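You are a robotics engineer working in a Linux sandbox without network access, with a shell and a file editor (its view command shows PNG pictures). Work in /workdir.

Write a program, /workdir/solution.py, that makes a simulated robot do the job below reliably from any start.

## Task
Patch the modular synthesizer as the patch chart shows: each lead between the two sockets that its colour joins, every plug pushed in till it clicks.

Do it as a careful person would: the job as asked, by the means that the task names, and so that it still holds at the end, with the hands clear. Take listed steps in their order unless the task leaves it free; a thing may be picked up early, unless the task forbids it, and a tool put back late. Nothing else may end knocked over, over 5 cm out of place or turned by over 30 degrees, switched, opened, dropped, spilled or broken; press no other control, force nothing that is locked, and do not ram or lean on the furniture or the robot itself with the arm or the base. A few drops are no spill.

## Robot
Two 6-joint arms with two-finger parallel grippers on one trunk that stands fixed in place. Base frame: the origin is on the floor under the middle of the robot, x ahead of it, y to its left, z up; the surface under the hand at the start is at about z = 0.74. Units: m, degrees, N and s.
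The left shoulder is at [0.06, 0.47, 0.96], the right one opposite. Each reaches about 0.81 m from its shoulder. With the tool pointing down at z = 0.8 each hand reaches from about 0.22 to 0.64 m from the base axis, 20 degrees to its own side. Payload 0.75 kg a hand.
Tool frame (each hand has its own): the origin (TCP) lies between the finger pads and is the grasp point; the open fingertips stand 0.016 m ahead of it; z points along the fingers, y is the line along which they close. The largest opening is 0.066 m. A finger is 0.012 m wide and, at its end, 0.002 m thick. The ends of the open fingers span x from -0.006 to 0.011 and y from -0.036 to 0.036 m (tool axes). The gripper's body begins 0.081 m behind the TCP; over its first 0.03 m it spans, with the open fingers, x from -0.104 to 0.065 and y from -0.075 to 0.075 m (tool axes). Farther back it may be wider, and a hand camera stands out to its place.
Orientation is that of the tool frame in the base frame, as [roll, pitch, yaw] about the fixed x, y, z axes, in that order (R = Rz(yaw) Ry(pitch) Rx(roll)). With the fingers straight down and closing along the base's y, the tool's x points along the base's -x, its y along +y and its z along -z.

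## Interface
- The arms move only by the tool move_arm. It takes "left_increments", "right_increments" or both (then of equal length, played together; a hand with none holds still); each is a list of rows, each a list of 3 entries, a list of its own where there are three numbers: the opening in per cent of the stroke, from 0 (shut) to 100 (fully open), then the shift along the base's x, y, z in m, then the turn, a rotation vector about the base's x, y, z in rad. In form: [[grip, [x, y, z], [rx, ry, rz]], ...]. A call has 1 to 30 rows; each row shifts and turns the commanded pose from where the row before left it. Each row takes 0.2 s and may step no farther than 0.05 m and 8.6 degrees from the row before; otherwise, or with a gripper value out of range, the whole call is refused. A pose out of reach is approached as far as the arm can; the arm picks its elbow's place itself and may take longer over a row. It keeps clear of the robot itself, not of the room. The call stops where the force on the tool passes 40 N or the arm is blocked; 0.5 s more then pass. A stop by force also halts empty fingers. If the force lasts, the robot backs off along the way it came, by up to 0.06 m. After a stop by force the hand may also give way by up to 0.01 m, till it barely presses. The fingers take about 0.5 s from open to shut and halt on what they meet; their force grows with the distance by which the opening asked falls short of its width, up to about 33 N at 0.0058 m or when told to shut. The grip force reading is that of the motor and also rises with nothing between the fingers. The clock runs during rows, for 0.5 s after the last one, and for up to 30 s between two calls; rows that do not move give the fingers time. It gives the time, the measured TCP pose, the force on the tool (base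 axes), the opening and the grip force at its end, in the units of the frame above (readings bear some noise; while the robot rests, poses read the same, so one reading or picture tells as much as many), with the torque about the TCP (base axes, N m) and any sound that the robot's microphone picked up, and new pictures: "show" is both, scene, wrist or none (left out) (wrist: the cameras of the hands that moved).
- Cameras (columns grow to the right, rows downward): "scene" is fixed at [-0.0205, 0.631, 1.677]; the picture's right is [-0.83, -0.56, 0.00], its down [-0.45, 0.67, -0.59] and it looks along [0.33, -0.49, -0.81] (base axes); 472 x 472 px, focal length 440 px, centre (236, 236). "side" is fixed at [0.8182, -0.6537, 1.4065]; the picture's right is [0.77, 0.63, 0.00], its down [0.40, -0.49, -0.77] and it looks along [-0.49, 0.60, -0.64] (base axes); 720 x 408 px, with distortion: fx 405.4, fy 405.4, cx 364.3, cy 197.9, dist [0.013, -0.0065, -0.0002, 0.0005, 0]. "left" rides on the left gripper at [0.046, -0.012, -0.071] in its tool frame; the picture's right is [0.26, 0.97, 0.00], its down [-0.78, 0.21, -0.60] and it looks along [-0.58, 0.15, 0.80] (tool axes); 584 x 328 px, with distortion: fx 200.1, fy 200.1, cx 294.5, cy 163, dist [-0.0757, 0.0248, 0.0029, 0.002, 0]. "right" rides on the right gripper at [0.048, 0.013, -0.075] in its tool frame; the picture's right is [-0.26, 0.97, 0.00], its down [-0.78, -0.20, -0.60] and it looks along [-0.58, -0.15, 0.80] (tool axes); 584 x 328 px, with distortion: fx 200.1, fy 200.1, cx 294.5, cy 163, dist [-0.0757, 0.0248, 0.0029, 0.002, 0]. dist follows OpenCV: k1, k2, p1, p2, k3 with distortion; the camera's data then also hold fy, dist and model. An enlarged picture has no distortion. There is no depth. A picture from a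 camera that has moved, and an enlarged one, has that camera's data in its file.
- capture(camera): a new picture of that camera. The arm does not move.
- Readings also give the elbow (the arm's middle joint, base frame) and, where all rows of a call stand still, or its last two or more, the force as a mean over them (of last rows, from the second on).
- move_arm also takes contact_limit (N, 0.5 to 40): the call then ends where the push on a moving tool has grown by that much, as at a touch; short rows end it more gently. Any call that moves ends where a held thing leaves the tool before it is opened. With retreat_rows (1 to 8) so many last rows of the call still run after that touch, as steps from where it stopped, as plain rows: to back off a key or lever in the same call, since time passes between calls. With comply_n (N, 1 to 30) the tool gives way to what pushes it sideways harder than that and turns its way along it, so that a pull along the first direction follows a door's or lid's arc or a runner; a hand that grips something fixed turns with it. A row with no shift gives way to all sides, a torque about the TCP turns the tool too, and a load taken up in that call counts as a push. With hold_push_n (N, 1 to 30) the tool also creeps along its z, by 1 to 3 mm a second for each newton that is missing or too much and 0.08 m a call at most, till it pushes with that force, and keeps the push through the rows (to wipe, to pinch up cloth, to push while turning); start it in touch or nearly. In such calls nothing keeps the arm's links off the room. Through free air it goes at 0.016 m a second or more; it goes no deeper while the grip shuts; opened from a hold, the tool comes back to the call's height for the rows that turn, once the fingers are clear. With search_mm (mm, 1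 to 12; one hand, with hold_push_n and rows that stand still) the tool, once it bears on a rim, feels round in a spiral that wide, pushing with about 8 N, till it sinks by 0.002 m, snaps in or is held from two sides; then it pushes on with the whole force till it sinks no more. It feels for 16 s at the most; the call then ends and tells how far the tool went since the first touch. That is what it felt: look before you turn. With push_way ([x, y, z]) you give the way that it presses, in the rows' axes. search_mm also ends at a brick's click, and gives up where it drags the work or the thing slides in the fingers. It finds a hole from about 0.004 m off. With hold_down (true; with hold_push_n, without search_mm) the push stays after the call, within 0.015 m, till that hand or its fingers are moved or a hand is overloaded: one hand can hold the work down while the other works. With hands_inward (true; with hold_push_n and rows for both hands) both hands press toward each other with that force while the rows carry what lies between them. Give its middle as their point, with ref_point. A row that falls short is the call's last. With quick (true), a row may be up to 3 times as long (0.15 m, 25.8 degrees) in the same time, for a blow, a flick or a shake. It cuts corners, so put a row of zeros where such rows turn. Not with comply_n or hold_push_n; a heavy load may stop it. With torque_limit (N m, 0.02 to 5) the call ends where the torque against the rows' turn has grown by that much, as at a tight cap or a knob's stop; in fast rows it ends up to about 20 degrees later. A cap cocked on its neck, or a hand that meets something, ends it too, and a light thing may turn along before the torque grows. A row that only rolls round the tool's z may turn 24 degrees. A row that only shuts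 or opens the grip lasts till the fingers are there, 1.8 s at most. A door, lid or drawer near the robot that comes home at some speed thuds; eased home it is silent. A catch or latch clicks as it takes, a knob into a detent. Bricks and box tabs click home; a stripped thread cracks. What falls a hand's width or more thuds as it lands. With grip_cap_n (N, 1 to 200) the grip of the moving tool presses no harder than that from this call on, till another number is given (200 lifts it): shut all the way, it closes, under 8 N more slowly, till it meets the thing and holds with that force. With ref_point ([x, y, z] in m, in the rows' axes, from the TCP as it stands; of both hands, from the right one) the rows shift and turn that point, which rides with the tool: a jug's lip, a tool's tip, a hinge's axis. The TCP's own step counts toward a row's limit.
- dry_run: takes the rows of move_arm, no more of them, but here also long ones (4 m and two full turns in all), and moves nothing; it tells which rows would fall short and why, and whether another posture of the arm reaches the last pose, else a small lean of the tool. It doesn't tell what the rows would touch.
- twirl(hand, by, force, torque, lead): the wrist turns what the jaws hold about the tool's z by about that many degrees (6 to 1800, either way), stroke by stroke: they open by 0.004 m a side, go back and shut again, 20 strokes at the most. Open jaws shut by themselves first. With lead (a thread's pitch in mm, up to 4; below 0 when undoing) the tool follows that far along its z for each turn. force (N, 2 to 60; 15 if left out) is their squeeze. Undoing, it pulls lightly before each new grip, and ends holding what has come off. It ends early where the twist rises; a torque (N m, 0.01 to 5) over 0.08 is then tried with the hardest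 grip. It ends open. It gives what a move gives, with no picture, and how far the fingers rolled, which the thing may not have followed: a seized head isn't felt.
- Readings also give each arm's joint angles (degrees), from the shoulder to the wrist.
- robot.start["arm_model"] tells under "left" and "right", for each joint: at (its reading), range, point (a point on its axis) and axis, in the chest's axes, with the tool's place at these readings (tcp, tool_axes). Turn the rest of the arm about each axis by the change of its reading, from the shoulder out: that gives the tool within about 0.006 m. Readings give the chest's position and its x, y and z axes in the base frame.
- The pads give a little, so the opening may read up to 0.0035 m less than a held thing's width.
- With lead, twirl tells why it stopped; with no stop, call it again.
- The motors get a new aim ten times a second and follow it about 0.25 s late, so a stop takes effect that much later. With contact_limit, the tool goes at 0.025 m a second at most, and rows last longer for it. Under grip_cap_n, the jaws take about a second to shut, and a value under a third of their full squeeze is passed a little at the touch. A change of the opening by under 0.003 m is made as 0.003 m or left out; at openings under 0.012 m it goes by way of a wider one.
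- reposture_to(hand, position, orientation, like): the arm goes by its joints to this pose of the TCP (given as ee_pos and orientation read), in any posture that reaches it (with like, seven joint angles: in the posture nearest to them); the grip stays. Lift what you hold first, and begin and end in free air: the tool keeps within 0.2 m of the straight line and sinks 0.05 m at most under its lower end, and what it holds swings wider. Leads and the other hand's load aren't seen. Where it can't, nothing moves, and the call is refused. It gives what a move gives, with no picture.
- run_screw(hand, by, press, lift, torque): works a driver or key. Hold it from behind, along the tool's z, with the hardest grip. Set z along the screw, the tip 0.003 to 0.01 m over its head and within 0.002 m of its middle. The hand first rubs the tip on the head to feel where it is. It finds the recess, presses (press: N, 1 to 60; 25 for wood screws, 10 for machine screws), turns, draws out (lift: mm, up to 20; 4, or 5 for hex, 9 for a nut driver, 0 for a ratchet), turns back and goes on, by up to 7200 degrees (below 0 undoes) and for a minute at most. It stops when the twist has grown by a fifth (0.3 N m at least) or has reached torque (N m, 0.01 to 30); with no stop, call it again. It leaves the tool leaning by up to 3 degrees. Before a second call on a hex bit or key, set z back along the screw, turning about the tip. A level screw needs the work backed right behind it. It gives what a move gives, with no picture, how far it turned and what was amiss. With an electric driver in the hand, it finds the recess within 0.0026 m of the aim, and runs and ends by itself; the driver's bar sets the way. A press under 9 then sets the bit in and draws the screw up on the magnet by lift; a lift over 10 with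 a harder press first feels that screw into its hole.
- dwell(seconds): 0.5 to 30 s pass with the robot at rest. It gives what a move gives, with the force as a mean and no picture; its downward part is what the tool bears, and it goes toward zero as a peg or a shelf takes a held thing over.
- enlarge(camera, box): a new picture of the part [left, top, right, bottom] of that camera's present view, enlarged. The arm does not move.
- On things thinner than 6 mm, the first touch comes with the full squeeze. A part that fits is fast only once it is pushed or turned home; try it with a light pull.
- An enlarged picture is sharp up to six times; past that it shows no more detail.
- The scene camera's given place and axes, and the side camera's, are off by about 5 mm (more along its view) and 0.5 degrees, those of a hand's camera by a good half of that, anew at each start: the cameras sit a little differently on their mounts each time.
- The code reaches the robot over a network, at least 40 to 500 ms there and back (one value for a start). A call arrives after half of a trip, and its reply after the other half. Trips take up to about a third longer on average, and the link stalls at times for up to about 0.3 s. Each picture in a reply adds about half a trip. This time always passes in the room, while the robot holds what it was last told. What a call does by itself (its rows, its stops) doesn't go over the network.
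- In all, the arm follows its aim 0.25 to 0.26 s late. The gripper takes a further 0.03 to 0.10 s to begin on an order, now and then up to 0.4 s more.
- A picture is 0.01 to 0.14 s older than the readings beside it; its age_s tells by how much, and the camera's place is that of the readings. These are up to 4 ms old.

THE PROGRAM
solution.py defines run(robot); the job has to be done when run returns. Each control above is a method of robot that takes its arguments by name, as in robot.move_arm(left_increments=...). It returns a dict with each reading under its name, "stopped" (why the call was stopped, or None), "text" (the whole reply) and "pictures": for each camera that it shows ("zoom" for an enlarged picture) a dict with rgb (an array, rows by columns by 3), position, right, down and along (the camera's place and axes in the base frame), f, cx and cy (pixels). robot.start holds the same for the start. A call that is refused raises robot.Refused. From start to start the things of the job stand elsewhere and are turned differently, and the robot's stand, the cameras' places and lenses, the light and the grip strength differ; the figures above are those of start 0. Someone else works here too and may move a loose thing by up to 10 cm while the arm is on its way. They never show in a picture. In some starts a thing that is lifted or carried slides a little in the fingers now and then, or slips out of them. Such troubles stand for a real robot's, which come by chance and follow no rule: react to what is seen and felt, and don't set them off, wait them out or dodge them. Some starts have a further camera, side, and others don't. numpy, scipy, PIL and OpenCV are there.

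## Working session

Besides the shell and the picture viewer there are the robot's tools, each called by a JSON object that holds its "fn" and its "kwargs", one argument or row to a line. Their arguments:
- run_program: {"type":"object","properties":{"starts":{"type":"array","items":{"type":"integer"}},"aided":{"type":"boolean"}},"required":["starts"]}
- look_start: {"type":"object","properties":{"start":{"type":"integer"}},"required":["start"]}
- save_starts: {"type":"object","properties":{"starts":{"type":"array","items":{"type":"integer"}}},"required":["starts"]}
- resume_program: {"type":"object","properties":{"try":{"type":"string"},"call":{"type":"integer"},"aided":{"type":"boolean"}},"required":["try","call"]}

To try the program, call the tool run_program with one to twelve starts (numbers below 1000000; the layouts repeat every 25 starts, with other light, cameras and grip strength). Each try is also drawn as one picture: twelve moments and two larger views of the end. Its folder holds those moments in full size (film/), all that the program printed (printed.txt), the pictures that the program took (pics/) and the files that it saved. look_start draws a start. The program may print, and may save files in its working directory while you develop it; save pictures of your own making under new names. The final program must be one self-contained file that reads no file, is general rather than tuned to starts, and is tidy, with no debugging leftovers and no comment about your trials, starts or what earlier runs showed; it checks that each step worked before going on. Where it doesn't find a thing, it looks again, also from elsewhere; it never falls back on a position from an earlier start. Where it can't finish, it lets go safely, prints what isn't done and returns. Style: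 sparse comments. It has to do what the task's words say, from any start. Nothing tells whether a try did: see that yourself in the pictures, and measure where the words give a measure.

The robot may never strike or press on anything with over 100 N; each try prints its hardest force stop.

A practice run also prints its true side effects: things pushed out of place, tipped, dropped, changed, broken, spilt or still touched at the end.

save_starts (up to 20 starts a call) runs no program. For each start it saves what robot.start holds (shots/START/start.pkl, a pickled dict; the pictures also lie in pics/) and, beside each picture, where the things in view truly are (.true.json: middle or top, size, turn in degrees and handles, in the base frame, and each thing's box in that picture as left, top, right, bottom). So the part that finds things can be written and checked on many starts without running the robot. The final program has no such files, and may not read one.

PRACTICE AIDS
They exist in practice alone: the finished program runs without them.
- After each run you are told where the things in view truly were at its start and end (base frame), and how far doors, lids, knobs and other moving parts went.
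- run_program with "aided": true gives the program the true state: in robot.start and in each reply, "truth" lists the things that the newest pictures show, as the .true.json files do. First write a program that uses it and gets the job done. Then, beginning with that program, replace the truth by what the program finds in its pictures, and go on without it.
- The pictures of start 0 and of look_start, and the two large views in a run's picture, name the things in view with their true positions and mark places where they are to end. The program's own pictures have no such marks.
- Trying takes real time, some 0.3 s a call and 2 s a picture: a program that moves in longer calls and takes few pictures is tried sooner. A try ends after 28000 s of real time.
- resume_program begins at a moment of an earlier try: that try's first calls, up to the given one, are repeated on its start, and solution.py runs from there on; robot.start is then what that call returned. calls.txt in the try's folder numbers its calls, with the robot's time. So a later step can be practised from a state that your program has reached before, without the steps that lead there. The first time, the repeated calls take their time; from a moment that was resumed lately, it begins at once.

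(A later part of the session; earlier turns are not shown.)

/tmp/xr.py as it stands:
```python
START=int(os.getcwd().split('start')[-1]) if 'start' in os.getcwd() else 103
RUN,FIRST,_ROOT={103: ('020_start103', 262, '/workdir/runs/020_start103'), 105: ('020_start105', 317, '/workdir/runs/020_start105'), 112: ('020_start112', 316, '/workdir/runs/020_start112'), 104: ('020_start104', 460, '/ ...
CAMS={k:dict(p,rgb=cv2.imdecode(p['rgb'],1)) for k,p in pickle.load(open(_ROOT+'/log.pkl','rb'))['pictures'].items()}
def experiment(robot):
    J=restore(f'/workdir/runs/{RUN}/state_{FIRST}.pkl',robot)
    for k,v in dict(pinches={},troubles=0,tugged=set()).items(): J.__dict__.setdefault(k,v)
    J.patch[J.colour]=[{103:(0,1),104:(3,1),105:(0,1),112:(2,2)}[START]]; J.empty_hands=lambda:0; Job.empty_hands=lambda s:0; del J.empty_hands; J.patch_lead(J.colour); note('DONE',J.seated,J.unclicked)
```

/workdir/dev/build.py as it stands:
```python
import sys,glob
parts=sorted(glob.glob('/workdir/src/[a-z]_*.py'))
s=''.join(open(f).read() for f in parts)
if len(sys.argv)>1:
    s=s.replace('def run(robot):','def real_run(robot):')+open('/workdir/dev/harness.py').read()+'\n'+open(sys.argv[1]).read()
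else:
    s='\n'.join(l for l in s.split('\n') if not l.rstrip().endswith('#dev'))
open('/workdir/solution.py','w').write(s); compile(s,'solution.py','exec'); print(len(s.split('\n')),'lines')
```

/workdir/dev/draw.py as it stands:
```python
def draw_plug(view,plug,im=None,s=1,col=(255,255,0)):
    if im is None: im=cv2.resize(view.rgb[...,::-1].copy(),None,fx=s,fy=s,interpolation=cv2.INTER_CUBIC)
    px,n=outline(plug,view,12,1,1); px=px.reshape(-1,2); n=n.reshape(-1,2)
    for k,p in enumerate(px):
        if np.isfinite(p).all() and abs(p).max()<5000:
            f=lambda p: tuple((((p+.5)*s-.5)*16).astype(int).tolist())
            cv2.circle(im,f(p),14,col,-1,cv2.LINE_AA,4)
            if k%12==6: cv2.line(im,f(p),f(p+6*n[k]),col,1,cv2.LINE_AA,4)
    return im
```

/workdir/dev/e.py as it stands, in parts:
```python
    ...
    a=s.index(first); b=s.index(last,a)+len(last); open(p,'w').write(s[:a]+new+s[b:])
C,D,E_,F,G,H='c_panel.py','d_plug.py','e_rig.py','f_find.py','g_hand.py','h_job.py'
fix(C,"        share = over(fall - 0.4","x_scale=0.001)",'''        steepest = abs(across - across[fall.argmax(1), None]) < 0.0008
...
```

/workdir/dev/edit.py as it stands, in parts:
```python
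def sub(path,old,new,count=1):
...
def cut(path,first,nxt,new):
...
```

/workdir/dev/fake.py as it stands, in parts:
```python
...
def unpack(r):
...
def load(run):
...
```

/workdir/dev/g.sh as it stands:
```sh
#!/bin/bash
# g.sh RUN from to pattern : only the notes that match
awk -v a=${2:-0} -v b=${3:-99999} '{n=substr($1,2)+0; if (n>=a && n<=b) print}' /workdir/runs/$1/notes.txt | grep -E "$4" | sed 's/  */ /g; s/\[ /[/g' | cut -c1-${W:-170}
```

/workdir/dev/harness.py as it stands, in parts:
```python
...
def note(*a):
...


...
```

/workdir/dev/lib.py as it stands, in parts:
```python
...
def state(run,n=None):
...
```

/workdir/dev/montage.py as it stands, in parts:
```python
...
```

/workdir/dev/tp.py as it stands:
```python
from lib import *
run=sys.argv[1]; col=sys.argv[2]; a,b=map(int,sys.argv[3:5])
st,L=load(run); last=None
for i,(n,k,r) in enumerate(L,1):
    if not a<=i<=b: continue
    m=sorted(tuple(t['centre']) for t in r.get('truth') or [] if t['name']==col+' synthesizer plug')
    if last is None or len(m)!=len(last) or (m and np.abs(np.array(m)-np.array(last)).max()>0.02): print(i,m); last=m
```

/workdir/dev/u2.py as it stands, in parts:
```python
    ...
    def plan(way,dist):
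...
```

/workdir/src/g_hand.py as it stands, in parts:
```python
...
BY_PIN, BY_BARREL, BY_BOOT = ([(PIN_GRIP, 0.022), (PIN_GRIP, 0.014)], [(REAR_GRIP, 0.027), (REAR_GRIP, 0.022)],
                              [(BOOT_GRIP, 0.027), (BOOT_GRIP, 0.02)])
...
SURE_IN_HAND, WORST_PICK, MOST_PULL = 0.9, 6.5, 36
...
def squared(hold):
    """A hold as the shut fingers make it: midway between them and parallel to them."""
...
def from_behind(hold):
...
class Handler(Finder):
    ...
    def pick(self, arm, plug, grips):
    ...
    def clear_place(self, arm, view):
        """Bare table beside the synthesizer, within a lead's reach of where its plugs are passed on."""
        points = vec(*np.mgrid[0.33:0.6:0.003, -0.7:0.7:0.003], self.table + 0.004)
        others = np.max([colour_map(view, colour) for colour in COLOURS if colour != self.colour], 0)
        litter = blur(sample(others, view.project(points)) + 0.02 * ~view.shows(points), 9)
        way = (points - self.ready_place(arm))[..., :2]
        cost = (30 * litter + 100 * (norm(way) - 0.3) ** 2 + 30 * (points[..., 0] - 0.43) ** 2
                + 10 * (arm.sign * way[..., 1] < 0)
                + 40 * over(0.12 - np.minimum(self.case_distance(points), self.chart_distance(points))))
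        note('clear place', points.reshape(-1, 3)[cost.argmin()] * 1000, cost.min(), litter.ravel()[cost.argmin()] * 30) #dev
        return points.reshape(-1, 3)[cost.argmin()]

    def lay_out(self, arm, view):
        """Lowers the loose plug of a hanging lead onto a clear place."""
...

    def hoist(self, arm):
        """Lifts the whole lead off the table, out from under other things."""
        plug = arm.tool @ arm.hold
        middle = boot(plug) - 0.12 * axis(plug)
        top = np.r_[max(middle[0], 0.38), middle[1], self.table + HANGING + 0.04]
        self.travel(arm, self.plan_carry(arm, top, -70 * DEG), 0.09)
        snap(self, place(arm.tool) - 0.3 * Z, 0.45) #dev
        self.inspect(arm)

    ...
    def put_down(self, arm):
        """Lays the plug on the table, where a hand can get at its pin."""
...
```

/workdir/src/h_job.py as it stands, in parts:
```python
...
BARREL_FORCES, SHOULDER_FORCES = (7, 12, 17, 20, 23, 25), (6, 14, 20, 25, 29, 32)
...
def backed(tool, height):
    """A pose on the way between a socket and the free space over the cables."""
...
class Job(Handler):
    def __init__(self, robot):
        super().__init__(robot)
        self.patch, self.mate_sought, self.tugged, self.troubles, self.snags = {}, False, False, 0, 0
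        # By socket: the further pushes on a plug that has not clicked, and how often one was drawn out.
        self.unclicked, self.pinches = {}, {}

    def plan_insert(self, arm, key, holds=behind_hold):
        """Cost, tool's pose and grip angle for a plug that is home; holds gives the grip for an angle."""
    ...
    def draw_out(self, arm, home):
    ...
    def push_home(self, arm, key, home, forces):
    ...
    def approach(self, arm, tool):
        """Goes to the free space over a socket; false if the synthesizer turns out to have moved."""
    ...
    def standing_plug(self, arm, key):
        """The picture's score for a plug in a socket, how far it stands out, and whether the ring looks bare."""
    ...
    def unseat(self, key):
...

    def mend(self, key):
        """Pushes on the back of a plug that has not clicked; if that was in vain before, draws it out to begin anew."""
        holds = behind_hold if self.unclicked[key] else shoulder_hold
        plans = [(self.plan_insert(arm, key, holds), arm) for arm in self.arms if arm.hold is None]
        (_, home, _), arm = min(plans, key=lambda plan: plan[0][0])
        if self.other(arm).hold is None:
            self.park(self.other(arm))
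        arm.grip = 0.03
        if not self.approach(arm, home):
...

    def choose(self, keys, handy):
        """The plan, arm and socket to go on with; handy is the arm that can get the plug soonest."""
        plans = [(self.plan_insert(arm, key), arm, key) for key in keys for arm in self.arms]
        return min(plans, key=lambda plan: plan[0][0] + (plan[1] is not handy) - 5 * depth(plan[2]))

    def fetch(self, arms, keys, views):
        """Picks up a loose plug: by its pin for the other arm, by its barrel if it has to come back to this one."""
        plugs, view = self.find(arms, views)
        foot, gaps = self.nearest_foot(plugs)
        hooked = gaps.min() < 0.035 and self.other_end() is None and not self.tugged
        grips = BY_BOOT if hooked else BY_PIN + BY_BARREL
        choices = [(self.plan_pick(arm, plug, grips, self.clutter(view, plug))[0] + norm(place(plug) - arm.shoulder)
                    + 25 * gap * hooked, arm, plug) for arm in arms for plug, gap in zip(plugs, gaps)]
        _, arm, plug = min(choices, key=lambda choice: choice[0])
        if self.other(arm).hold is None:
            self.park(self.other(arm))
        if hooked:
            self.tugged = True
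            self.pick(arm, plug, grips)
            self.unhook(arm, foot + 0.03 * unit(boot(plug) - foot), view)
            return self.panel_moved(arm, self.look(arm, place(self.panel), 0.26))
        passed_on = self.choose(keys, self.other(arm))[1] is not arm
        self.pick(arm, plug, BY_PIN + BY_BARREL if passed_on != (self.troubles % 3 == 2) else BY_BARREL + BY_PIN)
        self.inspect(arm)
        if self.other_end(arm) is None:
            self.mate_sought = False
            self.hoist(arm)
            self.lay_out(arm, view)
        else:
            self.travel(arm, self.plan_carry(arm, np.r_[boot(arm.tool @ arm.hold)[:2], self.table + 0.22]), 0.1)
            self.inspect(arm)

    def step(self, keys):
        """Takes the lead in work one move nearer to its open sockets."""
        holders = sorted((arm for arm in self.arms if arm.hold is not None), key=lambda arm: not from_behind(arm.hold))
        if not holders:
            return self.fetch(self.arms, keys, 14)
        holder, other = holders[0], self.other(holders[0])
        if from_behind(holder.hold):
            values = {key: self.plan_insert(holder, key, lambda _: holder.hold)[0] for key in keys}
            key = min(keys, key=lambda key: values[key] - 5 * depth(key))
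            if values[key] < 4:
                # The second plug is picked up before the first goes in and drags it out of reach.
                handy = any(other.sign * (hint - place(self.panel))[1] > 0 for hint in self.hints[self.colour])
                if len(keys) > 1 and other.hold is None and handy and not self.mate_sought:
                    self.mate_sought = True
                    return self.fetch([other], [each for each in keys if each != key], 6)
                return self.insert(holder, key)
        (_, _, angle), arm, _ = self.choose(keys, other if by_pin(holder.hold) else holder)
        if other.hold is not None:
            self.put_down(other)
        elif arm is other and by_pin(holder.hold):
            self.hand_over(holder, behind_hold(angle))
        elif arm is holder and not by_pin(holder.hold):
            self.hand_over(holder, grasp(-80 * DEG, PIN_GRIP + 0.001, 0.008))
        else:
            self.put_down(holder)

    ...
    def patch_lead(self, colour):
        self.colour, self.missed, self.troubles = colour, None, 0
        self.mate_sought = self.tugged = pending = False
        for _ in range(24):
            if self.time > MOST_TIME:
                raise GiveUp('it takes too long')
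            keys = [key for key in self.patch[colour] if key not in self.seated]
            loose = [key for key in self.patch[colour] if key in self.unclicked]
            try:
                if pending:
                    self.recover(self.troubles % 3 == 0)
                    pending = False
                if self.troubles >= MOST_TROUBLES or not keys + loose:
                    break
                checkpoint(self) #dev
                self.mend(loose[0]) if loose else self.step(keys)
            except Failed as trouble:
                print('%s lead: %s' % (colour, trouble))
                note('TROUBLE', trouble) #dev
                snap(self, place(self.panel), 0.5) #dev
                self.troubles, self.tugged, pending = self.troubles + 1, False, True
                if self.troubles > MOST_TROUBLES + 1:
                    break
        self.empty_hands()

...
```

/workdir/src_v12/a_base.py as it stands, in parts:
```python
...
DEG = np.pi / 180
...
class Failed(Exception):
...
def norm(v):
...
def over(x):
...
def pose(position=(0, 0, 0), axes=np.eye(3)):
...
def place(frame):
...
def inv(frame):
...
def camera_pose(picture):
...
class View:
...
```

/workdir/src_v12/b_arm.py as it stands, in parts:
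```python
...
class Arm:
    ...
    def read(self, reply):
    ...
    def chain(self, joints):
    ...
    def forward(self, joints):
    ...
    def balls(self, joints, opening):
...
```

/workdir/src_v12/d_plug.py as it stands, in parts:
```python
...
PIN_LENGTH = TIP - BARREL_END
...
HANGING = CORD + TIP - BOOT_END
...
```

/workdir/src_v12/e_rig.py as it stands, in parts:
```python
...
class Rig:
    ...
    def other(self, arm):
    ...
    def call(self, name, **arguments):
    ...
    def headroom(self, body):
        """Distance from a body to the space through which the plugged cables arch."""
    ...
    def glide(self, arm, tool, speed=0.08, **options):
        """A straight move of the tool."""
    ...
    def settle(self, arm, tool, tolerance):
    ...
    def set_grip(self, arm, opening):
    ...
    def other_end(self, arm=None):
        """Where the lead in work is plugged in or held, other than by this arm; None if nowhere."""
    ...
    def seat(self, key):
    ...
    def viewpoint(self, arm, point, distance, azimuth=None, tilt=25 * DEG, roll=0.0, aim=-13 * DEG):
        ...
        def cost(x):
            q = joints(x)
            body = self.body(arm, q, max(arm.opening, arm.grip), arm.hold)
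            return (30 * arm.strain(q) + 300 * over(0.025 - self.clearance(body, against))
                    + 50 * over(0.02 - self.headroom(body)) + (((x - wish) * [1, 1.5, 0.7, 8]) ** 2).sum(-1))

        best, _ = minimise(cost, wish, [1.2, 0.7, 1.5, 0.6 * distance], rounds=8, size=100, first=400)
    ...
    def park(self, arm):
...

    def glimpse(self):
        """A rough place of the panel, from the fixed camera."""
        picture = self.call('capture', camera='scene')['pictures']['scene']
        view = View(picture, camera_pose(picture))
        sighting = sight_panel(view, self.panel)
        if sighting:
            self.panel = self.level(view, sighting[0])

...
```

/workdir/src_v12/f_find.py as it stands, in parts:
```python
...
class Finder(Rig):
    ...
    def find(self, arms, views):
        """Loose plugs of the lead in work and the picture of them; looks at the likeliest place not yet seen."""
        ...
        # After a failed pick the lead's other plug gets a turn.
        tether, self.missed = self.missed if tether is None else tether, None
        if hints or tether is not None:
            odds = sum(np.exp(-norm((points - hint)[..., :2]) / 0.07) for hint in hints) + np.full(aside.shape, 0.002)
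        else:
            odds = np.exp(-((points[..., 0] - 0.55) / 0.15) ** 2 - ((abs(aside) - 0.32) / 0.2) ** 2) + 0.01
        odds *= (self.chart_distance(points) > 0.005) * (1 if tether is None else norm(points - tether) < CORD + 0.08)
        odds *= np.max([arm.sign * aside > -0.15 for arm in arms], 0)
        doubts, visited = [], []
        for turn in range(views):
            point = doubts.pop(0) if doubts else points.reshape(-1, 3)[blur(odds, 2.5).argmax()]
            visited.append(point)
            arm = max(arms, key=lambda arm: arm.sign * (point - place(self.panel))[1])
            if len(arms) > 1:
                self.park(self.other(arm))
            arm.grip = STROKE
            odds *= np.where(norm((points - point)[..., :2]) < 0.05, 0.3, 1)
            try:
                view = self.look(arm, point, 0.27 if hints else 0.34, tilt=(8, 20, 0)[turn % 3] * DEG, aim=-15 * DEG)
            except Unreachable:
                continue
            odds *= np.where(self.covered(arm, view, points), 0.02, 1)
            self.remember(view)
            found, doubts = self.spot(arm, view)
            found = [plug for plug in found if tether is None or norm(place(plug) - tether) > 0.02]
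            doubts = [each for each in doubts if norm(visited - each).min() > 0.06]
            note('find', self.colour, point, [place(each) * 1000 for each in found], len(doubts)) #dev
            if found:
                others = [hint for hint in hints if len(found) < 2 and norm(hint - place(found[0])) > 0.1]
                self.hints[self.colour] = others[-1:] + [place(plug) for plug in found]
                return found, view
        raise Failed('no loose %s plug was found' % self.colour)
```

```bash
cd /workdir/dev; export OMP_NUM_THREADS=1; python3 pics.py 037_start301 126-141,147-148 3 1.0; W=260 ./g.sh 037_start301 207 213 '.' | cut -c1-200; W=260 ./g.sh 037_start312 0 600 'TROUBLE|# None \["' | cut -c1-240
```

```text
[207 516s] miss right [2.63 1.51 -0.94] [-0.22 0.33 -0.32 0.01 -0.36 -0.31] [1.3 0.9 2.7]
[207 516s] find red [0.52 -0.46 0.75] [] 0
[208 518s] miss right [-1.53 -2.37 -2.39] [0.15 -0.18 0.69 0.51 -0.65 -0.14] [5.7 -0.4 0.1]
[208 518s] find red [0.34 -0.42 0.75] [] 0
[209 520s] miss right [0.37 0.04 1.82] [0.06 -0.36 0.27 -0.16 -0.35 0.03] [-8.1 -0.1 -0.7]
[209 520s] find red [0.6 -0.44 0.75] [] 0
[210 524s] # None ["right hand out of reach, approached as far as the arm can: row 13 (row 13: the arm would meet the robot's body; short by 0.007 m and 1.0 degrees)"]
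[210 524s] TROUBLE the right arm fell short: out of reach
[212 526s] checkpoint
[213 526s] resync right [0.27 0.15 0.01 -0.12 0.01 0.3 ]
[431 995s] # None ["left hand out of reach, approached as far as the arm can: row 15 (row 15: the arm would meet the robot's body; short by 0.016 m and 1.0 degrees)"]
[431 995s] TROUBLE the left arm fell short: out of reach
```

View /workdir/view/m1.png

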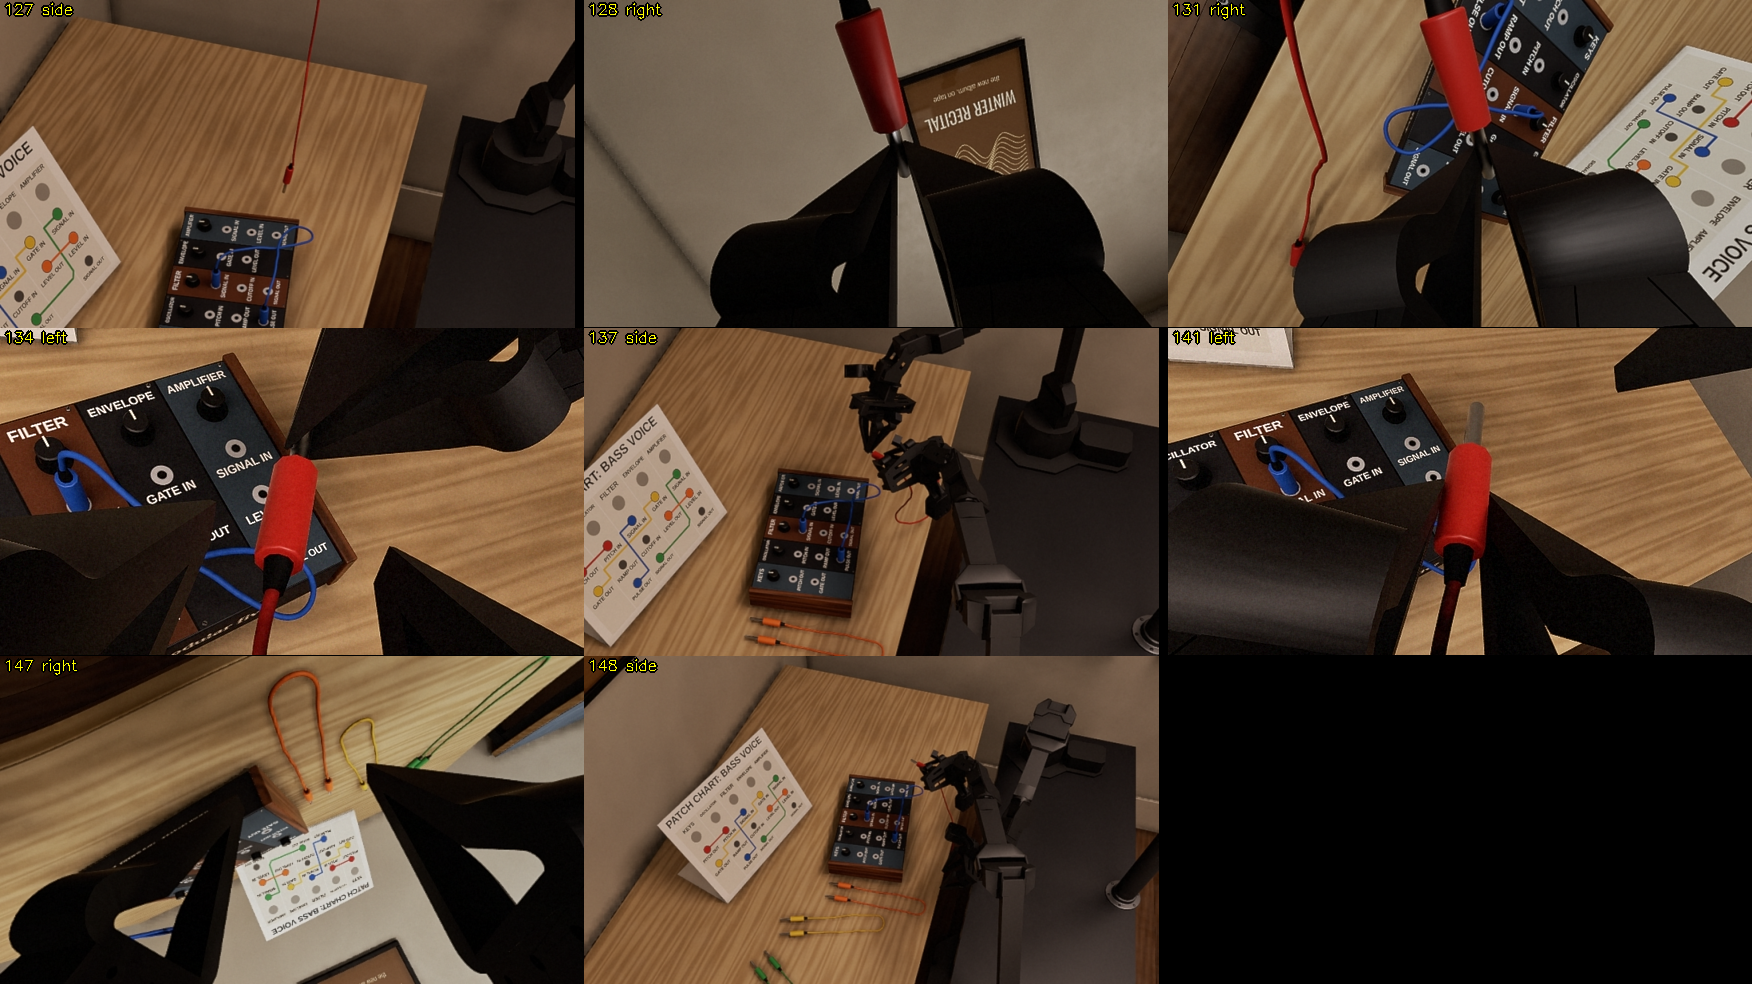

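```bash
cd /workdir/dev; export OMP_NUM_THREADS=1; cat > mt.py <<'E'
from lib import *
import re
rows=[]
for d in sorted(glob.glob('/workdir/runs/03[267]_*')):
    run=os.path.basename(d); st,L=load(run); N=open(d+'/notes.txt').read().split('\n'); col=None
    for j,l in enumerate(N):
        if ' find ' in l: col=l.split(' find ')[1].split()[0]
        if 'clear place' in l:
            n=int(l[1:].split()[0]); cp=[float(x) for x in re.findall(r'-?\d+\.?\d*',l.split('clear place')[1])[:2]]
            nx=[x for x in N[j:j+60] if ' find ' in x]
            if not nx: continue
            m=int(nx[0][1:].split()[0])
            def low(i):
                p=[t['centre'] for t in L[i-1][2].get('truth') or [] if t['name']==col+' synthesizer plug']
                return min(p,key=lambda c:c[2]) if len(p)==2 else [np.nan]*3
            rows.append(np.r_[np.array(cp)/1000,low(n+1)[:2],low(n+3)[:2],low(m)])
r=np.array(rows); pickle.dump(r,open('/workdir/view/mt.pkl','wb')); print(len(r))
for name,c in (('aim x',0),('land x',2),('after carry x',4),('at find x',6),('z',8)): print(name,np.nanpercentile(r[:,c],[0,2,10,25,50,75,90,100]).round(3))
print(r[np.argsort(r[:,6])[:8]].round(3).tolist())
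E
python3 mt.py; cat > sb.py <<'E'
from lib import *
import re
for d in sorted(glob.glob('/workdir/runs/0[23]*_start*/notes.txt')):
    run=d.split('/')[-2]; hits=[l for l in open(d) if "robot's body" in l]
    if not hits: continue
    st,L=load(run); J=state(run); first=st.get('first',0)
    for l in hits[:4]:
        n=int(l[1:].split()[0]); side='left' if 'left hand' in l else 'right'; a=getattr(J,side); a.read(L[n-1-first][2])
        el,wr,tool=a.chain(a.joints); p,r=a.balls(a.joints,0.066)
        i=np.argmin(norm((p[:-10]-a.shoulder)[:,:2])-r[:-10])
        print(run,n,side,(a.joints/DEG).round(),'tcp',place(tool).round(3),'nearest axis',(p[i]-a.shoulder).round(3),r[i],re.findall(r'short by [^)]*',l))
E
python3 sb.py | cut -c1-220
```

```text
191
aim x [0.39 0.43 0.43 0.45 0.47 0.49 0.52 0.56]
land x [0.31 0.36 0.4  0.43 0.46 0.49 0.52 0.58]
after carry x [0.33 0.35 0.39 0.4  0.43 0.46 0.49 0.62]
at find x [0.25 0.34 0.38 0.4  0.43 0.45 0.48 0.62]
z [0.56 0.75 0.75 0.75 0.75 0.75 0.75 0.76]
[[0.429, -0.484, 0.383, -0.483, 0.377, -0.431, 0.25, -0.109, 0.561], [0.432, 0.293, 0.374, 0.312, 0.364, 0.212, 0.308, 0.176, 0.749], [0.441, -0.469, 0.432, -0.541, 0.332, -0.7, 0.334, -0.7, 0.748], [0.393, 0.398, 0.348, 0.334, 0.335, 0.233, 0.335, 0.233, 0.748], [0.435, -0.517, 0.366, -0.518, 0.347, -0.447, 0.335, -0.374, 0.748], [0.429, 0.446, 0.39, 0.446, 0.336, 0.397, 0.341, 0.188, 0.748], [0.432, -0.472, 0.423, -0.472, 0.347, -0.341, 0.347, -0.341, 0.749], [0.429, 0.515, 0.416, 0.541, 0.369, 0.4, 0.355, 0.344, 0.748]]
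037_start301 210 right [ 23. -54. 150.   4.  64. -12.] tcp [ 0.16 -0.41  0.92] nearest axis [0.05 0.02 0.15] 0.045 ['short by 0.007 m and 1.0 degrees']
037_start301 218 right [ 17. -54. 150.   4.  66. -14.] tcp [ 0.16 -0.42  0.92] nearest axis [0.05 0.01 0.15] 0.045 ['short by 0.006 m and 0.0 degrees']
037_start301 226 right [ 22. -54. 150.   5.  65. -13.] tcp [ 0.16 -0.41  0.92] nearest axis [0.04 0.02 0.15] 0.045 ['short by 0.009 m and 1.0 degrees']
037_start301 530 right [ 11. -56. 149.   6.  68. -19.] tcp [ 0.16 -0.43  0.93] nearest axis [0.04 0.01 0.16] 0.045 ['short by 0.012 m and 1.0 degrees']
037_start312 431 left [ 27. -57. 146. -11.  78.  44.] tcp [0.15 0.48 0.94] nearest axis [0.04 0.02 0.17] 0.045 ['short by 0.016 m and 1.0 degrees']
```

```bash
cd /workdir/dev; export OMP_NUM_THREADS=1; cat > sb2.py <<'E'
from lib import *
out=[]
for d in sorted(glob.glob('/workdir/runs/03[267]_start*')):
    run=d.split('/')[-1]; st,L=load(run); J=state(run)
    for i,(n,k,r) in enumerate(L,1):
        if n!='move_arm': continue
        for a in J.arms:
            if a.side+'_increments' not in k: continue
            a.read(r); p,rad=a.balls(a.joints,a.opening); p=p[:-10]-a.shoulder; rad=rad[:-10]
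            g=norm(p)-rad; g2=np.hypot(norm(p[:,:2]),over(p[:,2]))-rad
            out.append((g2.min(),g.min(),"robot's body" in r['text'],run,i,(a.joints/DEG).round().tolist(),int(g2.argmin())))
out.sort(); seen=set()
for o in out[:60]:
    key=(round(o[0],2),o[2])
    if key not in seen: print(round(o[0],3),round(o[1],3),*o[2:])
    seen.add(key)
print(np.percentile([o[0] for o in out],[0.1,0.5,1,2,5]).round(3))
E
python3 sb2.py
```

```text
0.028 0.028 True 037_start301 570 [11.0, -57.0, 150.0, 7.0, 68.0, -20.0] 28
0.038 0.038 True 037_start312 431 [27.0, -57.0, 146.0, -11.0, 78.0, 44.0] 28
0.073 0.073 False 037_start301 179 [25.0, -35.0, 142.0, 1.0, 66.0, -5.0] 28
0.085 0.085 False 036_start305 424 [-19.0, -33.0, 146.0, -3.0, 47.0, 8.0] 28
0.11 0.11 False 037_start301 195 [25.0, -22.0, 134.0, -0.0, 67.0, -3.0] 28
0.121 0.121 False 032_start151 205 [-2.0, -24.0, 140.0, 2.0, 44.0, -5.0] 28
0.139 0.139 False 037_start301 200 [56.0, -19.0, 138.0, 2.0, 41.0, -4.0] 28
0.152 0.152 False 037_start301 146 [20.0, -16.0, 136.0, 2.0, 40.0, -5.0] 28
0.161 0.161 False 037_start311 206 [-16.0, -24.0, 129.0, -2.0, 55.0, 6.0] 28
0.165 0.165 False 037_start307 30 [3.0, -22.0, 128.0, 1.0, 54.0, -4.0] 28
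0.176 0.176 False 037_start301 194 [22.0, -10.0, 132.0, 2.0, 38.0, -5.0] 28
0.185 0.185 False 037_start301 144 [4.0, -5.0, 121.0, -1.0, 64.0, -3.0] 28
0.195 0.195 False 037_start301 56 [20.0, -6.0, 129.0, 1.0, 37.0, -4.0] 28
0.205 0.205 False 037_start301 224 [8.0, -1.0, 117.0, -0.0, 63.0, -2.0] 28
[0.04 0.21 0.25 0.25 0.26]
```

```bash
cd /workdir/dev; grep -h "TROUBLE" ../runs/03[0267]_*/notes.txt ../runs/02[5-9]_*/notes.txt | sed -E 's/^\[[0-9]+ [0-9]+s\] TROUBLE //; s/(red|blue|green|yellow|orange|left|right) //g' | cut -c1-60 | sort | uniq -c | sort -rn; grep -l "no loose\|cannot be reached" ../runs/0[23]*/notes.txt | cut -d/ -f3 | tr '\n' ' '; cat resume.py; sed -n 1,30p ../src/d_plug.py
```

```text
     18 the arm fell short: out of reach
     10 the lead is caught under the synthesizer
      9 the hand missed the plug
      6 the pin did not find its socket
      4 the plug did not click
      3 no loose plug was found
      2 the plug was not seen in the hand
      2 the plug is stuck
      2 the plug cannot be passed on as the hand holds it
      2 the arm fell short: stopped in row 9 (hand): the force on th
      2 the arm fell short: stopped in row 2 (hand): the arm was blo
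      2 the arm fell short: stopped in row 12 (hand): the force on t
      1 the plug does not stand in its socket
      1 the lead is caught under the synthesizer {'synth0': [637, -1
      1 the lead is caught under the synthesizer {'synth0': [632, -1
      1 the lead is caught under the synthesizer {'synth0': [625, -1
      1 the lead is caught under the synthesizer {'synth0': [620, -1
      1 the lead is caught under the synthesizer {'synth0': [615, -1
      1 the lead is caught under the synthesizer {'synt0': [557, -90
      1 the lead is caught under the synthesizer {'synt0': [553, -92
      1 the lead is caught under the synthesizer {'synt0': [540, -95
      1 the lead is caught under the synthesizer {'synt0': [535, -96
      1 the lead is caught under the synthesizer {'synt0': [528, -98
      1 the lead is caught under the synthesizer {'synt0': [526, -98
      1 the arm fell short: stopped in row 6 (hand): the force on th
      1 the arm fell short: stopped in row 5 (hand): the force on th
      1 the arm fell short: stopped in row 4 (hand): the held thing 
      1 the arm fell short: stopped in row 2 (hand): the force on th
      1 the arm fell short: stopped in row 15 (hand): the held thing
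      1 the arm fell short: stopped in row 11 (hand): the force on t
      1 the arm fell short: stopped in row 1 (hand): the force on th
037_start301 """python3 dev/resume.py RUN N [extra code]: build a solution that goes on from a checkpoint"""
import sys,os,glob,pickle
run,n=sys.argv[1],int(sys.argv[2]); body=sys.argv[3] if len(sys.argv)>3 else 'J.work()'
assert os.path.exists(f'/workdir/runs/{run}/state_{n}.pkl')
root=sorted(d for d in glob.glob('/workdir/runs/*_'+run.split('_')[1]) if os.path.exists(d+'/log.pkl') and not pickle.load(open(d+'/log.pkl','rb')).get('first') and len(pickle.load(open(d+'/log.pkl','rb'))['pictures'])>2)[0]
open('/tmp/xr.py','w').write(f"""FIRST={n}
CAMS={{k:dict(p,rgb=cv2.imdecode(p['rgb'],1)) for k,p in pickle.load(open('{root}/log.pkl','rb'))['pictures'].items()}}
def experiment(robot):
    J=restore('/workdir/runs/{run}/state_{n}.pkl',robot)
    {body}
""")
os.system('python3 /workdir/dev/build.py /tmp/xr.py')


# ---------------------------------------------------------------- plugs
# A plug's pose has its origin in the middle of the barrel and z toward the tip of the pin.

BARREL_RADIUS, BARREL_END, PIN_RADIUS, TIP, BOOT_END = 0.00725, 0.018, 0.003175, 0.048, -0.0285
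PIN_LENGTH = TIP - BARREL_END
# A lead's length between its plugs, how far apart they may be held, and its thickness.
CORD, LEASH, CABLE_WIDTH = 0.45, 0.34, 0.0035
HANGING = CORD + TIP - BOOT_END
PLUG_BALLS = np.array([[0, 0, z, BARREL_RADIUS if z < BARREL_END else PIN_RADIUS]
                       for z in (-0.022, -0.011, 0, 0.011, 0.024, 0.034, 0.045)])
RUN_WEIGHTS = np.array([1, 1, 0.5, 0.4, 0.7, 0.7, 0.5, 0.5, 0.6])
WOOD = 0.42 + 0.67j
# Each colour's chroma, where it begins on the way there from the table's, and its least brightness.
COLOURS = {'red': (2.05 + 0.4j, 0.55, 35), 'orange': (1.55 + 1.4j, 0.5, 80), 'yellow': (0.55 + 1.95j, 0.45, 85),
           'green': (-1 + 1.1j, 0.42, 25), 'blue': (-0.75 - 0.95j, 0.68, 25)}


def boot(plug):
    return place(plug) + BOOT_END * axis(plug)


def ends(plug):
    return apply(plug, np.outer([BOOT_END, TIP], Z))


def hidden(view, points, plug, margin=0.0012):
    """Which points lie behind the plug, as the camera sees them."""
    along = np.arange(-0.027, TIP - 0.002, 0.002)
```

```bash
cd /workdir/dev; export OMP_NUM_THREADS=1
python3 - <<'E'
from edit import *
# view search: keep the camera off the shoulder, follow only plausible doubts
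sub('e_rig.py',"""                    + 50 * over(0.02 - self.headroom(body)) + (((x - wish) * [1, 1.5, 0.7, 8]) ** 2).sum(-1))
""","""                    + 100 * over(0.13 - norm(place(arm.forward(q) @ arm.mount) - arm.shoulder))
                    + 50 * over(0.02 - self.headroom(body)) + (((x - wish) * [1, 1.5, 0.7, 8]) ** 2).sum(-1))
""")
sub('e_rig.py',"""    def glimpse(self):
        \"\"\"A rough place of the panel, from the fixed camera.\"\"\"
        picture = self.call('capture', camera='scene')['pictures']['scene']
        view = View(picture, camera_pose(picture))
""","""    def overview(self):
        picture = self.call('capture', camera='scene')['pictures']['scene']
        return View(picture, camera_pose(picture))

    def glimpse(self):
        \"\"\"A rough place of the panel, from the fixed camera.\"\"\"
        view = self.overview()
""")
sub('f_find.py',"""        doubts, visited = [], []
""","""        doubts, visited, possible = [], [], points[odds > 0]
""")
sub('f_find.py',"""            doubts = [each for each in doubts if norm(visited - each).min() > 0.06]
""","""            doubts = [each for each in doubts if norm(visited - each).min() > 0.06 > norm(possible - each).min()]
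""")
sub('f_find.py',"""        raise Failed('no loose %s plug was found' % self.colour)
""","""        return [], None
""")
sub('g_hand.py',"30 * (points[..., 0] - 0.43) ** 2","30 * (points[..., 0] - 0.48) ** 2")
sub('g_hand.py',"def hoist(self, arm):","def hoist(self, arm, height):")
sub('g_hand.py',"self.table + HANGING + 0.04]","self.table + HANGING + height]")
sub('h_job.py',"            self.hoist(arm)\n","            self.hoist(arm, 0.04)\n")
sub('h_job.py',"""        self.patch, self.mate_sought, self.tugged, self.troubles, self.snags = {}, False, False, 0, 0
""","""        self.patch, self.troubles, self.snags = {}, 0, 0
        self.mate_sought = self.tugged = self.stranded = False
""")
sub('h_job.py',"self.mate_sought = self.tugged = pending = False","self.mate_sought = self.tugged = self.stranded = pending = False")
cut('h_job.py',"    def mend(self, key):","    def choose(",'''    def seize(self, key, holds):
        """Shuts a hand on a plug in its socket; gives the arm, its pose with the plug home, and the plug's height."""
        plans = [(self.plan_insert(arm, key, holds), arm) for arm in self.arms if arm.hold is None]
        (_, home, _), arm = min(plans, key=lambda plan: plan[0][0])
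        if self.other(arm).hold is None:
            self.park(self.other(arm))
        arm.grip = 0.03
        if not self.approach(arm, home):
            raise Failed('the synthesizer has moved')
        self.glide(arm, backed(home, 0.055))
        score, height, bare = self.standing_plug(arm, key)
        height = np.clip(height, 0, PIN_LENGTH) if score > 0.9 else 0.004
        if score > 0.9 or not bare:
            on_plug = pose((height + 0.003 * (holds is shoulder_hold)) * Z) @ home
            self.glide(arm, on_plug, 0.04)
            self.settle(arm, on_plug, 0.0015)
            self.set_grip(arm, 0)
            note('on plug', arm.opening * 1000) #dev
        if not 0.004 < arm.opening < 0.02:
            self.unseat(key)
            raise Failed('the plug does not stand in its socket')
        return arm, home, height

    def take_out(self, key):
        arm, _, height = self.seize(key, behind_hold)
        hold = inv(arm.tool) @ pose(height * Z) @ self.seat(key)
        self.draw_out(arm, pose(-height * Z) @ arm.tool)
        self.unseat(key)
        arm.hold = squared(hold)

    def mend(self, key):
        """Pushes on the back of a plug that has not clicked; if that was in vain before, draws it out to begin anew."""
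        if self.unclicked[key]:
            self.take_out(key)
            self.pinches[key] = self.pinches.get(key, 0) + 1
            raise Failed('the plug did not click')
        arm, home, _ = self.seize(key, shoulder_hold)
        self.unclicked[key] += 1
        self.push_home(arm, key, home, SHOULDER_FORCES)

    def lay_anew(self):
        """Lifts a lead whose second plug is out of sight or reach, and lays all of it on the table again."""
        for key in [key for key in self.patch[self.colour] if key in self.seated]:
            self.take_out(key)
        arm = self.right if self.left.hold is None else self.left
        self.park(self.other(arm))
        self.hoist(arm, 0.14)
        self.lay_out(arm, self.overview())
        self.put_down(arm)

''')
sub('h_job.py',"""        plugs, view = self.find(arms, views)
""","""        plugs, view = self.find(arms, views)
        if not plugs:
            self.stranded = True
            raise Failed('no loose %s plug was found' % self.colour)
""")
sub('h_job.py',"        _, arm, plug = min(choices, key=lambda choice: choice[0])\n","        value, arm, plug = min(choices, key=lambda choice: choice[0])\n")
sub('h_job.py',"""        self.pick(arm, plug, BY_PIN + BY_BARREL if passed_on != (self.troubles % 3 == 2) else BY_BARREL + BY_PIN)
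""","""        self.stranded = value > WORST_PICK or self.troubles == 3
        self.pick(arm, plug, BY_PIN + BY_BARREL if passed_on != (self.troubles % 3 == 2) else BY_BARREL + BY_PIN)
        self.stranded = False
""")
sub('h_job.py',"""        holders = sorted((arm for arm in self.arms if arm.hold is not None), key=lambda arm: not from_behind(arm.hold))
""","""        stranded, self.stranded = self.stranded, False
        if stranded and self.other_end() is not None:
            return self.lay_anew()
        holders = sorted((arm for arm in self.arms if arm.hold is not None), key=lambda arm: not from_behind(arm.hold))
""")
E
awk 'length>120 && !/#dev/' ../src/*.py; ls ../runs/037_start301/ | grep state | tr '\n' ' '; sed -n 50,75p harness.py | cut -c1-200; cat multi.py
```

```text
state_114.pkl state_129.pkl state_141.pkl state_149.pkl state_153.pkl state_170.pkl state_189.pkl state_205.pkl state_212.pkl state_220.pkl state_228.pkl state_245.pkl state_25.pkl state_257.pkl state_268.pkl state_271.pkl state_289.pkl state_300.pkl state_303.pkl state_320.pkl state_334.pkl state_346.pkl state_356.pkl state_359.pkl state_375.pkl state_386.pkl state_389.pkl state_40.pkl state_407.pkl state_422.pkl state_435.pkl state_446.pkl state_449.pkl state_466.pkl state_477.pkl state_480.pkl state_52.pkl state_525.pkl state_532.pkl state_540.pkl state_548.pkl state_556.pkl state_564.pkl state_602.pkl state_609.pkl state_617.pkl state_625.pkl state_633.pkl state_641.pkl state_65.pkl state_68.pkl state_85.pkl state_96.pkl state_99.pkl         out = memo[id(x)] = {'__class__': type(x).__name__}
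        out.update({k: _plain(v, memo) for k, v in x.__dict__.items() if k != 'rgb'}); return out
    if isinstance(x, list): return [_plain(v, memo) for v in x]
    if isinstance(x, dict): return {k: _plain(v, memo) for k, v in x.items()}
    return x


def _rich(x, memo):
    if id(x) in memo: return memo[id(x)]
    if isinstance(x, dict) and '__class__' in x:
        out = memo[id(x)] = object.__new__(globals()[x['__class__']])
        out.__dict__.update({k: _rich(v, memo) for k, v in x.items() if k != '__class__'}); return out
    if isinstance(x, list): return [_rich(v, memo) for v in x]
    if isinstance(x, dict): return {k: _rich(v, memo) for k, v in x.items()}
    return x


def restore(path, robot):
    job = _rich(pickle.load(open(path, 'rb')), {}); job.robot = robot
    return job


def snap(job, point, half=0.2):
    if not hasattr(job.robot, 'file'): return
    """Outside pictures for the developer."""
    for cam in (['side'] if 'side' in _CAMS else ['scene']):
"""python3 dev/multi.py "code" RUN:N ... : one solution that goes on from a checkpoint, chosen by the start"""
import sys,os,glob,pickle
body=sys.argv[1]; T={}
for a in sys.argv[2:]:
    run,n=a.split(':'); assert os.path.exists(f'/workdir/runs/{run}/state_{n}.pkl')
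    root=sorted(d for d in glob.glob('/workdir/runs/*_'+run.split('_')[1]) if os.path.exists(d+'/log.pkl') and not pickle.load(open(d+'/log.pkl','rb')).get('first') and len(pickle.load(open(d+'/log.pkl','rb'))['pictures'])>2)[0]
    T[int(run.split('start')[1])]=(run,int(n),root)
open('/tmp/xr.py','w').write(f"""START=int(os.getcwd().split('start')[-1]) if 'start' in os.getcwd() else {list(T)[0]}
RUN,FIRST,_ROOT={T}[START]
CAMS={{k:dict(p,rgb=cv2.imdecode(p['rgb'],1)) for k,p in pickle.load(open(_ROOT+'/log.pkl','rb'))['pictures'].items()}}
def experiment(robot):
    J=restore(f'/workdir/runs/{{RUN}}/state_{{FIRST}}.pkl',robot)
    for k,v in Job(robot).__dict__.items() if 'arm_model' in robot.start else dict(pinches={{}},troubles=0,tugged=set()).items(): J.__dict__.setdefault(k,v)
    {body}
""".replace("Job(robot).__dict__.items() if 'arm_model' in robot.start else ",""))
os.system('python3 /workdir/dev/build.py /tmp/xr.py')
```

```bash
cd /workdir/dev; export OMP_NUM_THREADS=1
python3 - <<'E'
from edit import *
sub('f_find.py',"""            doubts = [each for each in doubts if norm(visited - each).min() > 0.06 > norm(possible - each).min()]
""","""            doubts = [each for each in doubts if (norm(possible - each) < 0.06).any()
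                      and norm(visited - each).min() > 0.06]
""")
sub('h_job.py',"""        stranded, self.stranded = self.stranded, False
        if stranded and self.other_end() is not None:
            return self.lay_anew()
        holders = sorted((arm for arm in self.arms if arm.hold is not None), key=lambda arm: not from_behind(arm.hold))
""","""        holders = sorted((arm for arm in self.arms if arm.hold is not None), key=lambda arm: not from_behind(arm.hold))
        stranded, self.stranded = self.stranded, False
        if stranded and len(keys) - len(holders) == 1:
            return self.lay_anew()
""")
E
python3 resume.py 037_start301 141 "J.patch_lead('red'); note('END', J.seated)"
```

```text
2177 lines
```

{"fn": "resume_program", "kwargs": {
  "try": "037_start301",
  "call": 141,
  "aided": true
}}

```text
start 301: the program ran to its end; ended at 587 s after 107 calls; force stops 0; side effects: none; picture: runs/038_start301/film.png
truly, at the start (base frame, m): red synthesizer lead middle [0.472, -0.308, 0.743]; red synthesizer plug middle [0.62, -0.292, 0.747], turned 87.0 degrees; red synthesizer plug middle [0.618, -0.337, 0.747], turned 87.0 degrees; yellow synthesizer lead middle [0.478, 0.256, 0.743]; yellow synthesizer plug middle [0.607, 0.329, 0.747], turned 111.0 degrees; yellow synthesizer plug middle [0.623, 0.288, 0.747], turned 111.0 degrees; blue synthesizer lead middle [0.445, -0.504, 0.743]; blue synthesizer plug middle [0.568, -0.422, 0.747], turned 115.0 degrees; blue synthesizer plug middle [0.587, -0.461, 0.747], turned 115.0 degrees; green synthesizer lead middle [0.514, 0.512, 0.743]; green synthesizer plug middle [0.652, 0.456, 0.747], turned 59.0 degrees; green synthesizer plug middle [0.63, 0.418, 0.747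], turned 59.0 degrees; orange synthesizer lead middle [0.385, 0.152, 0.743]; orange synthesizer plug middle [0.529, 0.189, 0.747], turned 96.0 degrees; orange synthesizer plug middle [0.534, 0.145, 0.747], turned 96.0 degrees; modular synthesizer middle [0.502, -0.073, 0.771], turned -81.0 degrees
truly, at the end (base frame, m): red synthesizer lead middle [0.446, 0.047, 0.846]; red synthesizer plug middle [0.504, 0.061, 0.808], turned -171.0 degrees; red synthesizer plug middle [0.514, -0.004, 0.808], turned 17.0 degrees; yellow synthesizer lead middle [0.476, 0.254, 0.743]; yellow synthesizer plug middle [0.602, 0.327, 0.748], turned 111.0 degrees; yellow synthesizer plug middle [0.623, 0.288, 0.748], turned 111.0 degrees; blue synthesizer lead middle [0.435, -0.114, 0.869]; blue synthesizer plug middle [0.524, -0.069, 0.808], turned 140.0 degrees; blue synthesizer plug middle [0.423, -0.018, 0.808], turned 120.0 degrees; green synthesizer lead middle [0.514, 0.512, 0.743]; green synthesizer plug middle [0.652, 0.456, 0.747], turned 59.0 degrees; green synthesizer plug middle [0.63, 0.418, 0.747], turned 59.0 degrees; orange synthesizer lead middle [0.385, 0.152, 0.743]; orange synthesizer plug middle [0.529, 0.189, 0.747], turned 96.0 degrees; orange synthesizer plug middle [0.534, 0.145, 0.747], turned 96.0 degrees; modular oscillator knob middle [0.554, 0.002, 0.807], turned to 0.0 degrees (shut -135.0, open 135.0)
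truly, parts that move: modular amplifier knob turns from -135 (shut) to 135 (open) degrees: -0 at the start, -0 to -0 on the way, 0 at the end; modular keys knob turns from -135 (shut) to 135 (open) degrees: -0 at the start, -0 to -0 on the way, 0 at the end; modular oscillator knob turns from -135 (shut) to 135 (open) degrees: -0 at the start, -0 to -0 on the way, 0 at the end; modular envelope knob turns from -135 (shut) to 135 (open) degrees: -0 at the start, -0 to -0 on the way, 0 at the end; modular filter knob turns from -135 (shut) to 135 (open) degrees: -0 at the start, -0 to -0 on the way, 0 at the end
red lead: the red plug cannot be reached
```

```bash
cd /workdir/dev; export OMP_NUM_THREADS=1; W=200 ./g.sh 038_start301 140 260 'find|spot|TROUBLE|clear place|carry|handover plan|gripped|rebound|put down|# |resync|in hand' | cut -c1-190 | head -44; sed -i 's/for i,(n,k,r) in enumerate(L,1):/for i,(n,k,r) in enumerate(L,1+st.get("first",0)):/' tp.py; python3 tp.py 038_start301 red 140 200;  python3 resume.py 037_start301 170 "J.patch_lead('red'); note('END', J.seated)"
```

```text
[142 339s] find red [0.42 -0.48 0.75] [] 0
[143 341s] find red [0.5 -0.48 0.75] [] 0
[144 343s] find red [0.32 -0.44 0.75] [] 0
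[145 346s] find red [0.58 -0.46 0.75] [] 0
[146 348s] spot red [286.67 -45.81 746.18] [0.58 0.82 0.02] 0.23
[146 348s] find red [0.38 -0.34 0.75] [] 1
[147 353s] spot red [512.34 43.98 807.36] [-0.82 -0.57 0.05] 0.82
[148 353s] spot zoomed [512.78 44.4 807.12] [-0.8 -0.6 -0.03] 0.57
[148 353s] spot red [459.83 4.39 746.04] [-0.83 -0.56 0.03] 0.96
[148 353s] find red [0.29 -0.05 0.75] [array([459.83, 4.39, 746.04])] 1
[148 353s] TROUBLE the red plug cannot be reached
[151 362s] carry left [380. -59.73 1405.38] [-23.29 14.02 -7.67] [-27.51 -56.72 177.54] 0.61 [-70.04 37.67 32.24 116.87 38.7 80.54]
[154 369s] in hand left [6.86 -0.01 7.36] 24.30 along -0.71 score 1.96 13.70
[155 369s] clear place [378. 335. 742.88] 0.79 0.4301706
[155 369s] carry left [378. 335. 1259.38] [-3.59 -2.73 0.64] [19.05 -47.66 180.34] 0.51 [-51.21 -8.26 111.76 117.87 78.06 69.7 ]
[156 375s] put down left [466.71 331.78 760.66] [47.14 21.14 175.34] 2.50
[161 390s] spot red [467.25 342.12 746.11] [0.92 0.4 -0.01] 1.10
[161 390s] find red [0.42 0.34 0.75] [array([467.25, 342.12, 746.11])] 0
[166 400s] gripped left 4.90 [38.34 -0.64 7.3 ]
[168 402s] in hand left [38.63 0.1 5.92] -86.20 along 34.99 score 1.37 4.80
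[168 402s] carry left [380. 282.78 1305.38] [-0.05 0.06 -0.23] [-2.68 -66.69 -23.93] 0.00 [-29.33 -9.96 65.84 1.88 51.59 -11.38]
[172 412s] in hand left [38.95 -0.08 6.89] -87.52 along 35.26 score 1.27 4.80
[172 412s] clear place [432. 338. 742.88] 0.22 0.077080436
[172 412s] carry left [432. 338. 1259.38] [0.32 0.09 0.14] [-0.36 -60.11 -15.71] 0.00 [-18.12 -4.28 65.33 0.23 55.16 -8.79]
[173 416s] handover plan [-4.52 -3.98 1.66] [9.36 21.61 -26.79 179.03] 0.21 [-40.87 51.41 34.25 -30.8 84.41 -55.58] [68.24 39.45 57.72 -41.14 64.1 -109.48]
[175 420s] in hand left [38.42 0. 8.14] -89.80 along 34.72 score 1.46 4.80
[182 435s] gripped right 13.70 [5.76 -0.36 7.78]
[185 439s] in hand right [5.76 0.08 8.2 ] 26.27 along -1.09 score 2.09 13.70
[186 443s] spot red [401.28 225.71 746.24] [0.32 0.95 -0.07] 1.20
[186 443s] find red [0.44 0.34 0.75] [array([401.28, 225.71, 746.24])] 0
[191 454s] gripped left 4.80 [42.34 0.06 11.36]
[193 456s] in hand left [42.16 0.2 6.41] -78.61 along 38.01 score 1.29 4.80
[193 456s] carry left [387.37 203.93 958.88] [0.18 0.27 0.03] [-2.82 -0.07 -9.5 ] 0.01 [-33.02 26.12 76.95 -2.58 62.29 -30.39]
[195 460s] in hand left [42.28 -0.02 6.64] -79.29 along 38.16 score 1.32 4.80
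[195 460s] carry left [478.69 199.57 996.38] [0.12 0.51 0.13] [-2.33 0.18 -5.34] 0.01 [-29.11 45.7 38.01 0.03 84.5 -27.26]
[198 470s] in hand right [5.5 0.08 8.33] 29.06 along -1.16 score 1.67 13.70
[201 482s] in hand right [5.94 0.01 9.33] 28.12 along -2.23 score 1.74 13.70
[203 485s] in hand right [5.99 0.01 9.69] 27.86 along -2.57 score 1.68 13.70
[209 500s] # None ['heard: snap']
[211 504s] rebound -0.04 12
[215 511s] handover plan [-18.22 -4.79 2.28] [-9.97 27.06 -75.7 194.69] 0.61 [-35.22 39.24 78.51 -86.33 57.08 -3. ] [65.43 43.82 43.84 -23.49 77.06 -92.69]
[217 515s] in hand left [42.35 0.03 6.33] -79.13 along 38.27 score 1.31 4.80
[223 527s] gripped right 13.30 [6.4 0.09 4.79]
[226 530s] in hand right [6.36 -0.12 3.73] 37.28 along 1.78 score 1.90 13.30
142 []
2177 lines
```

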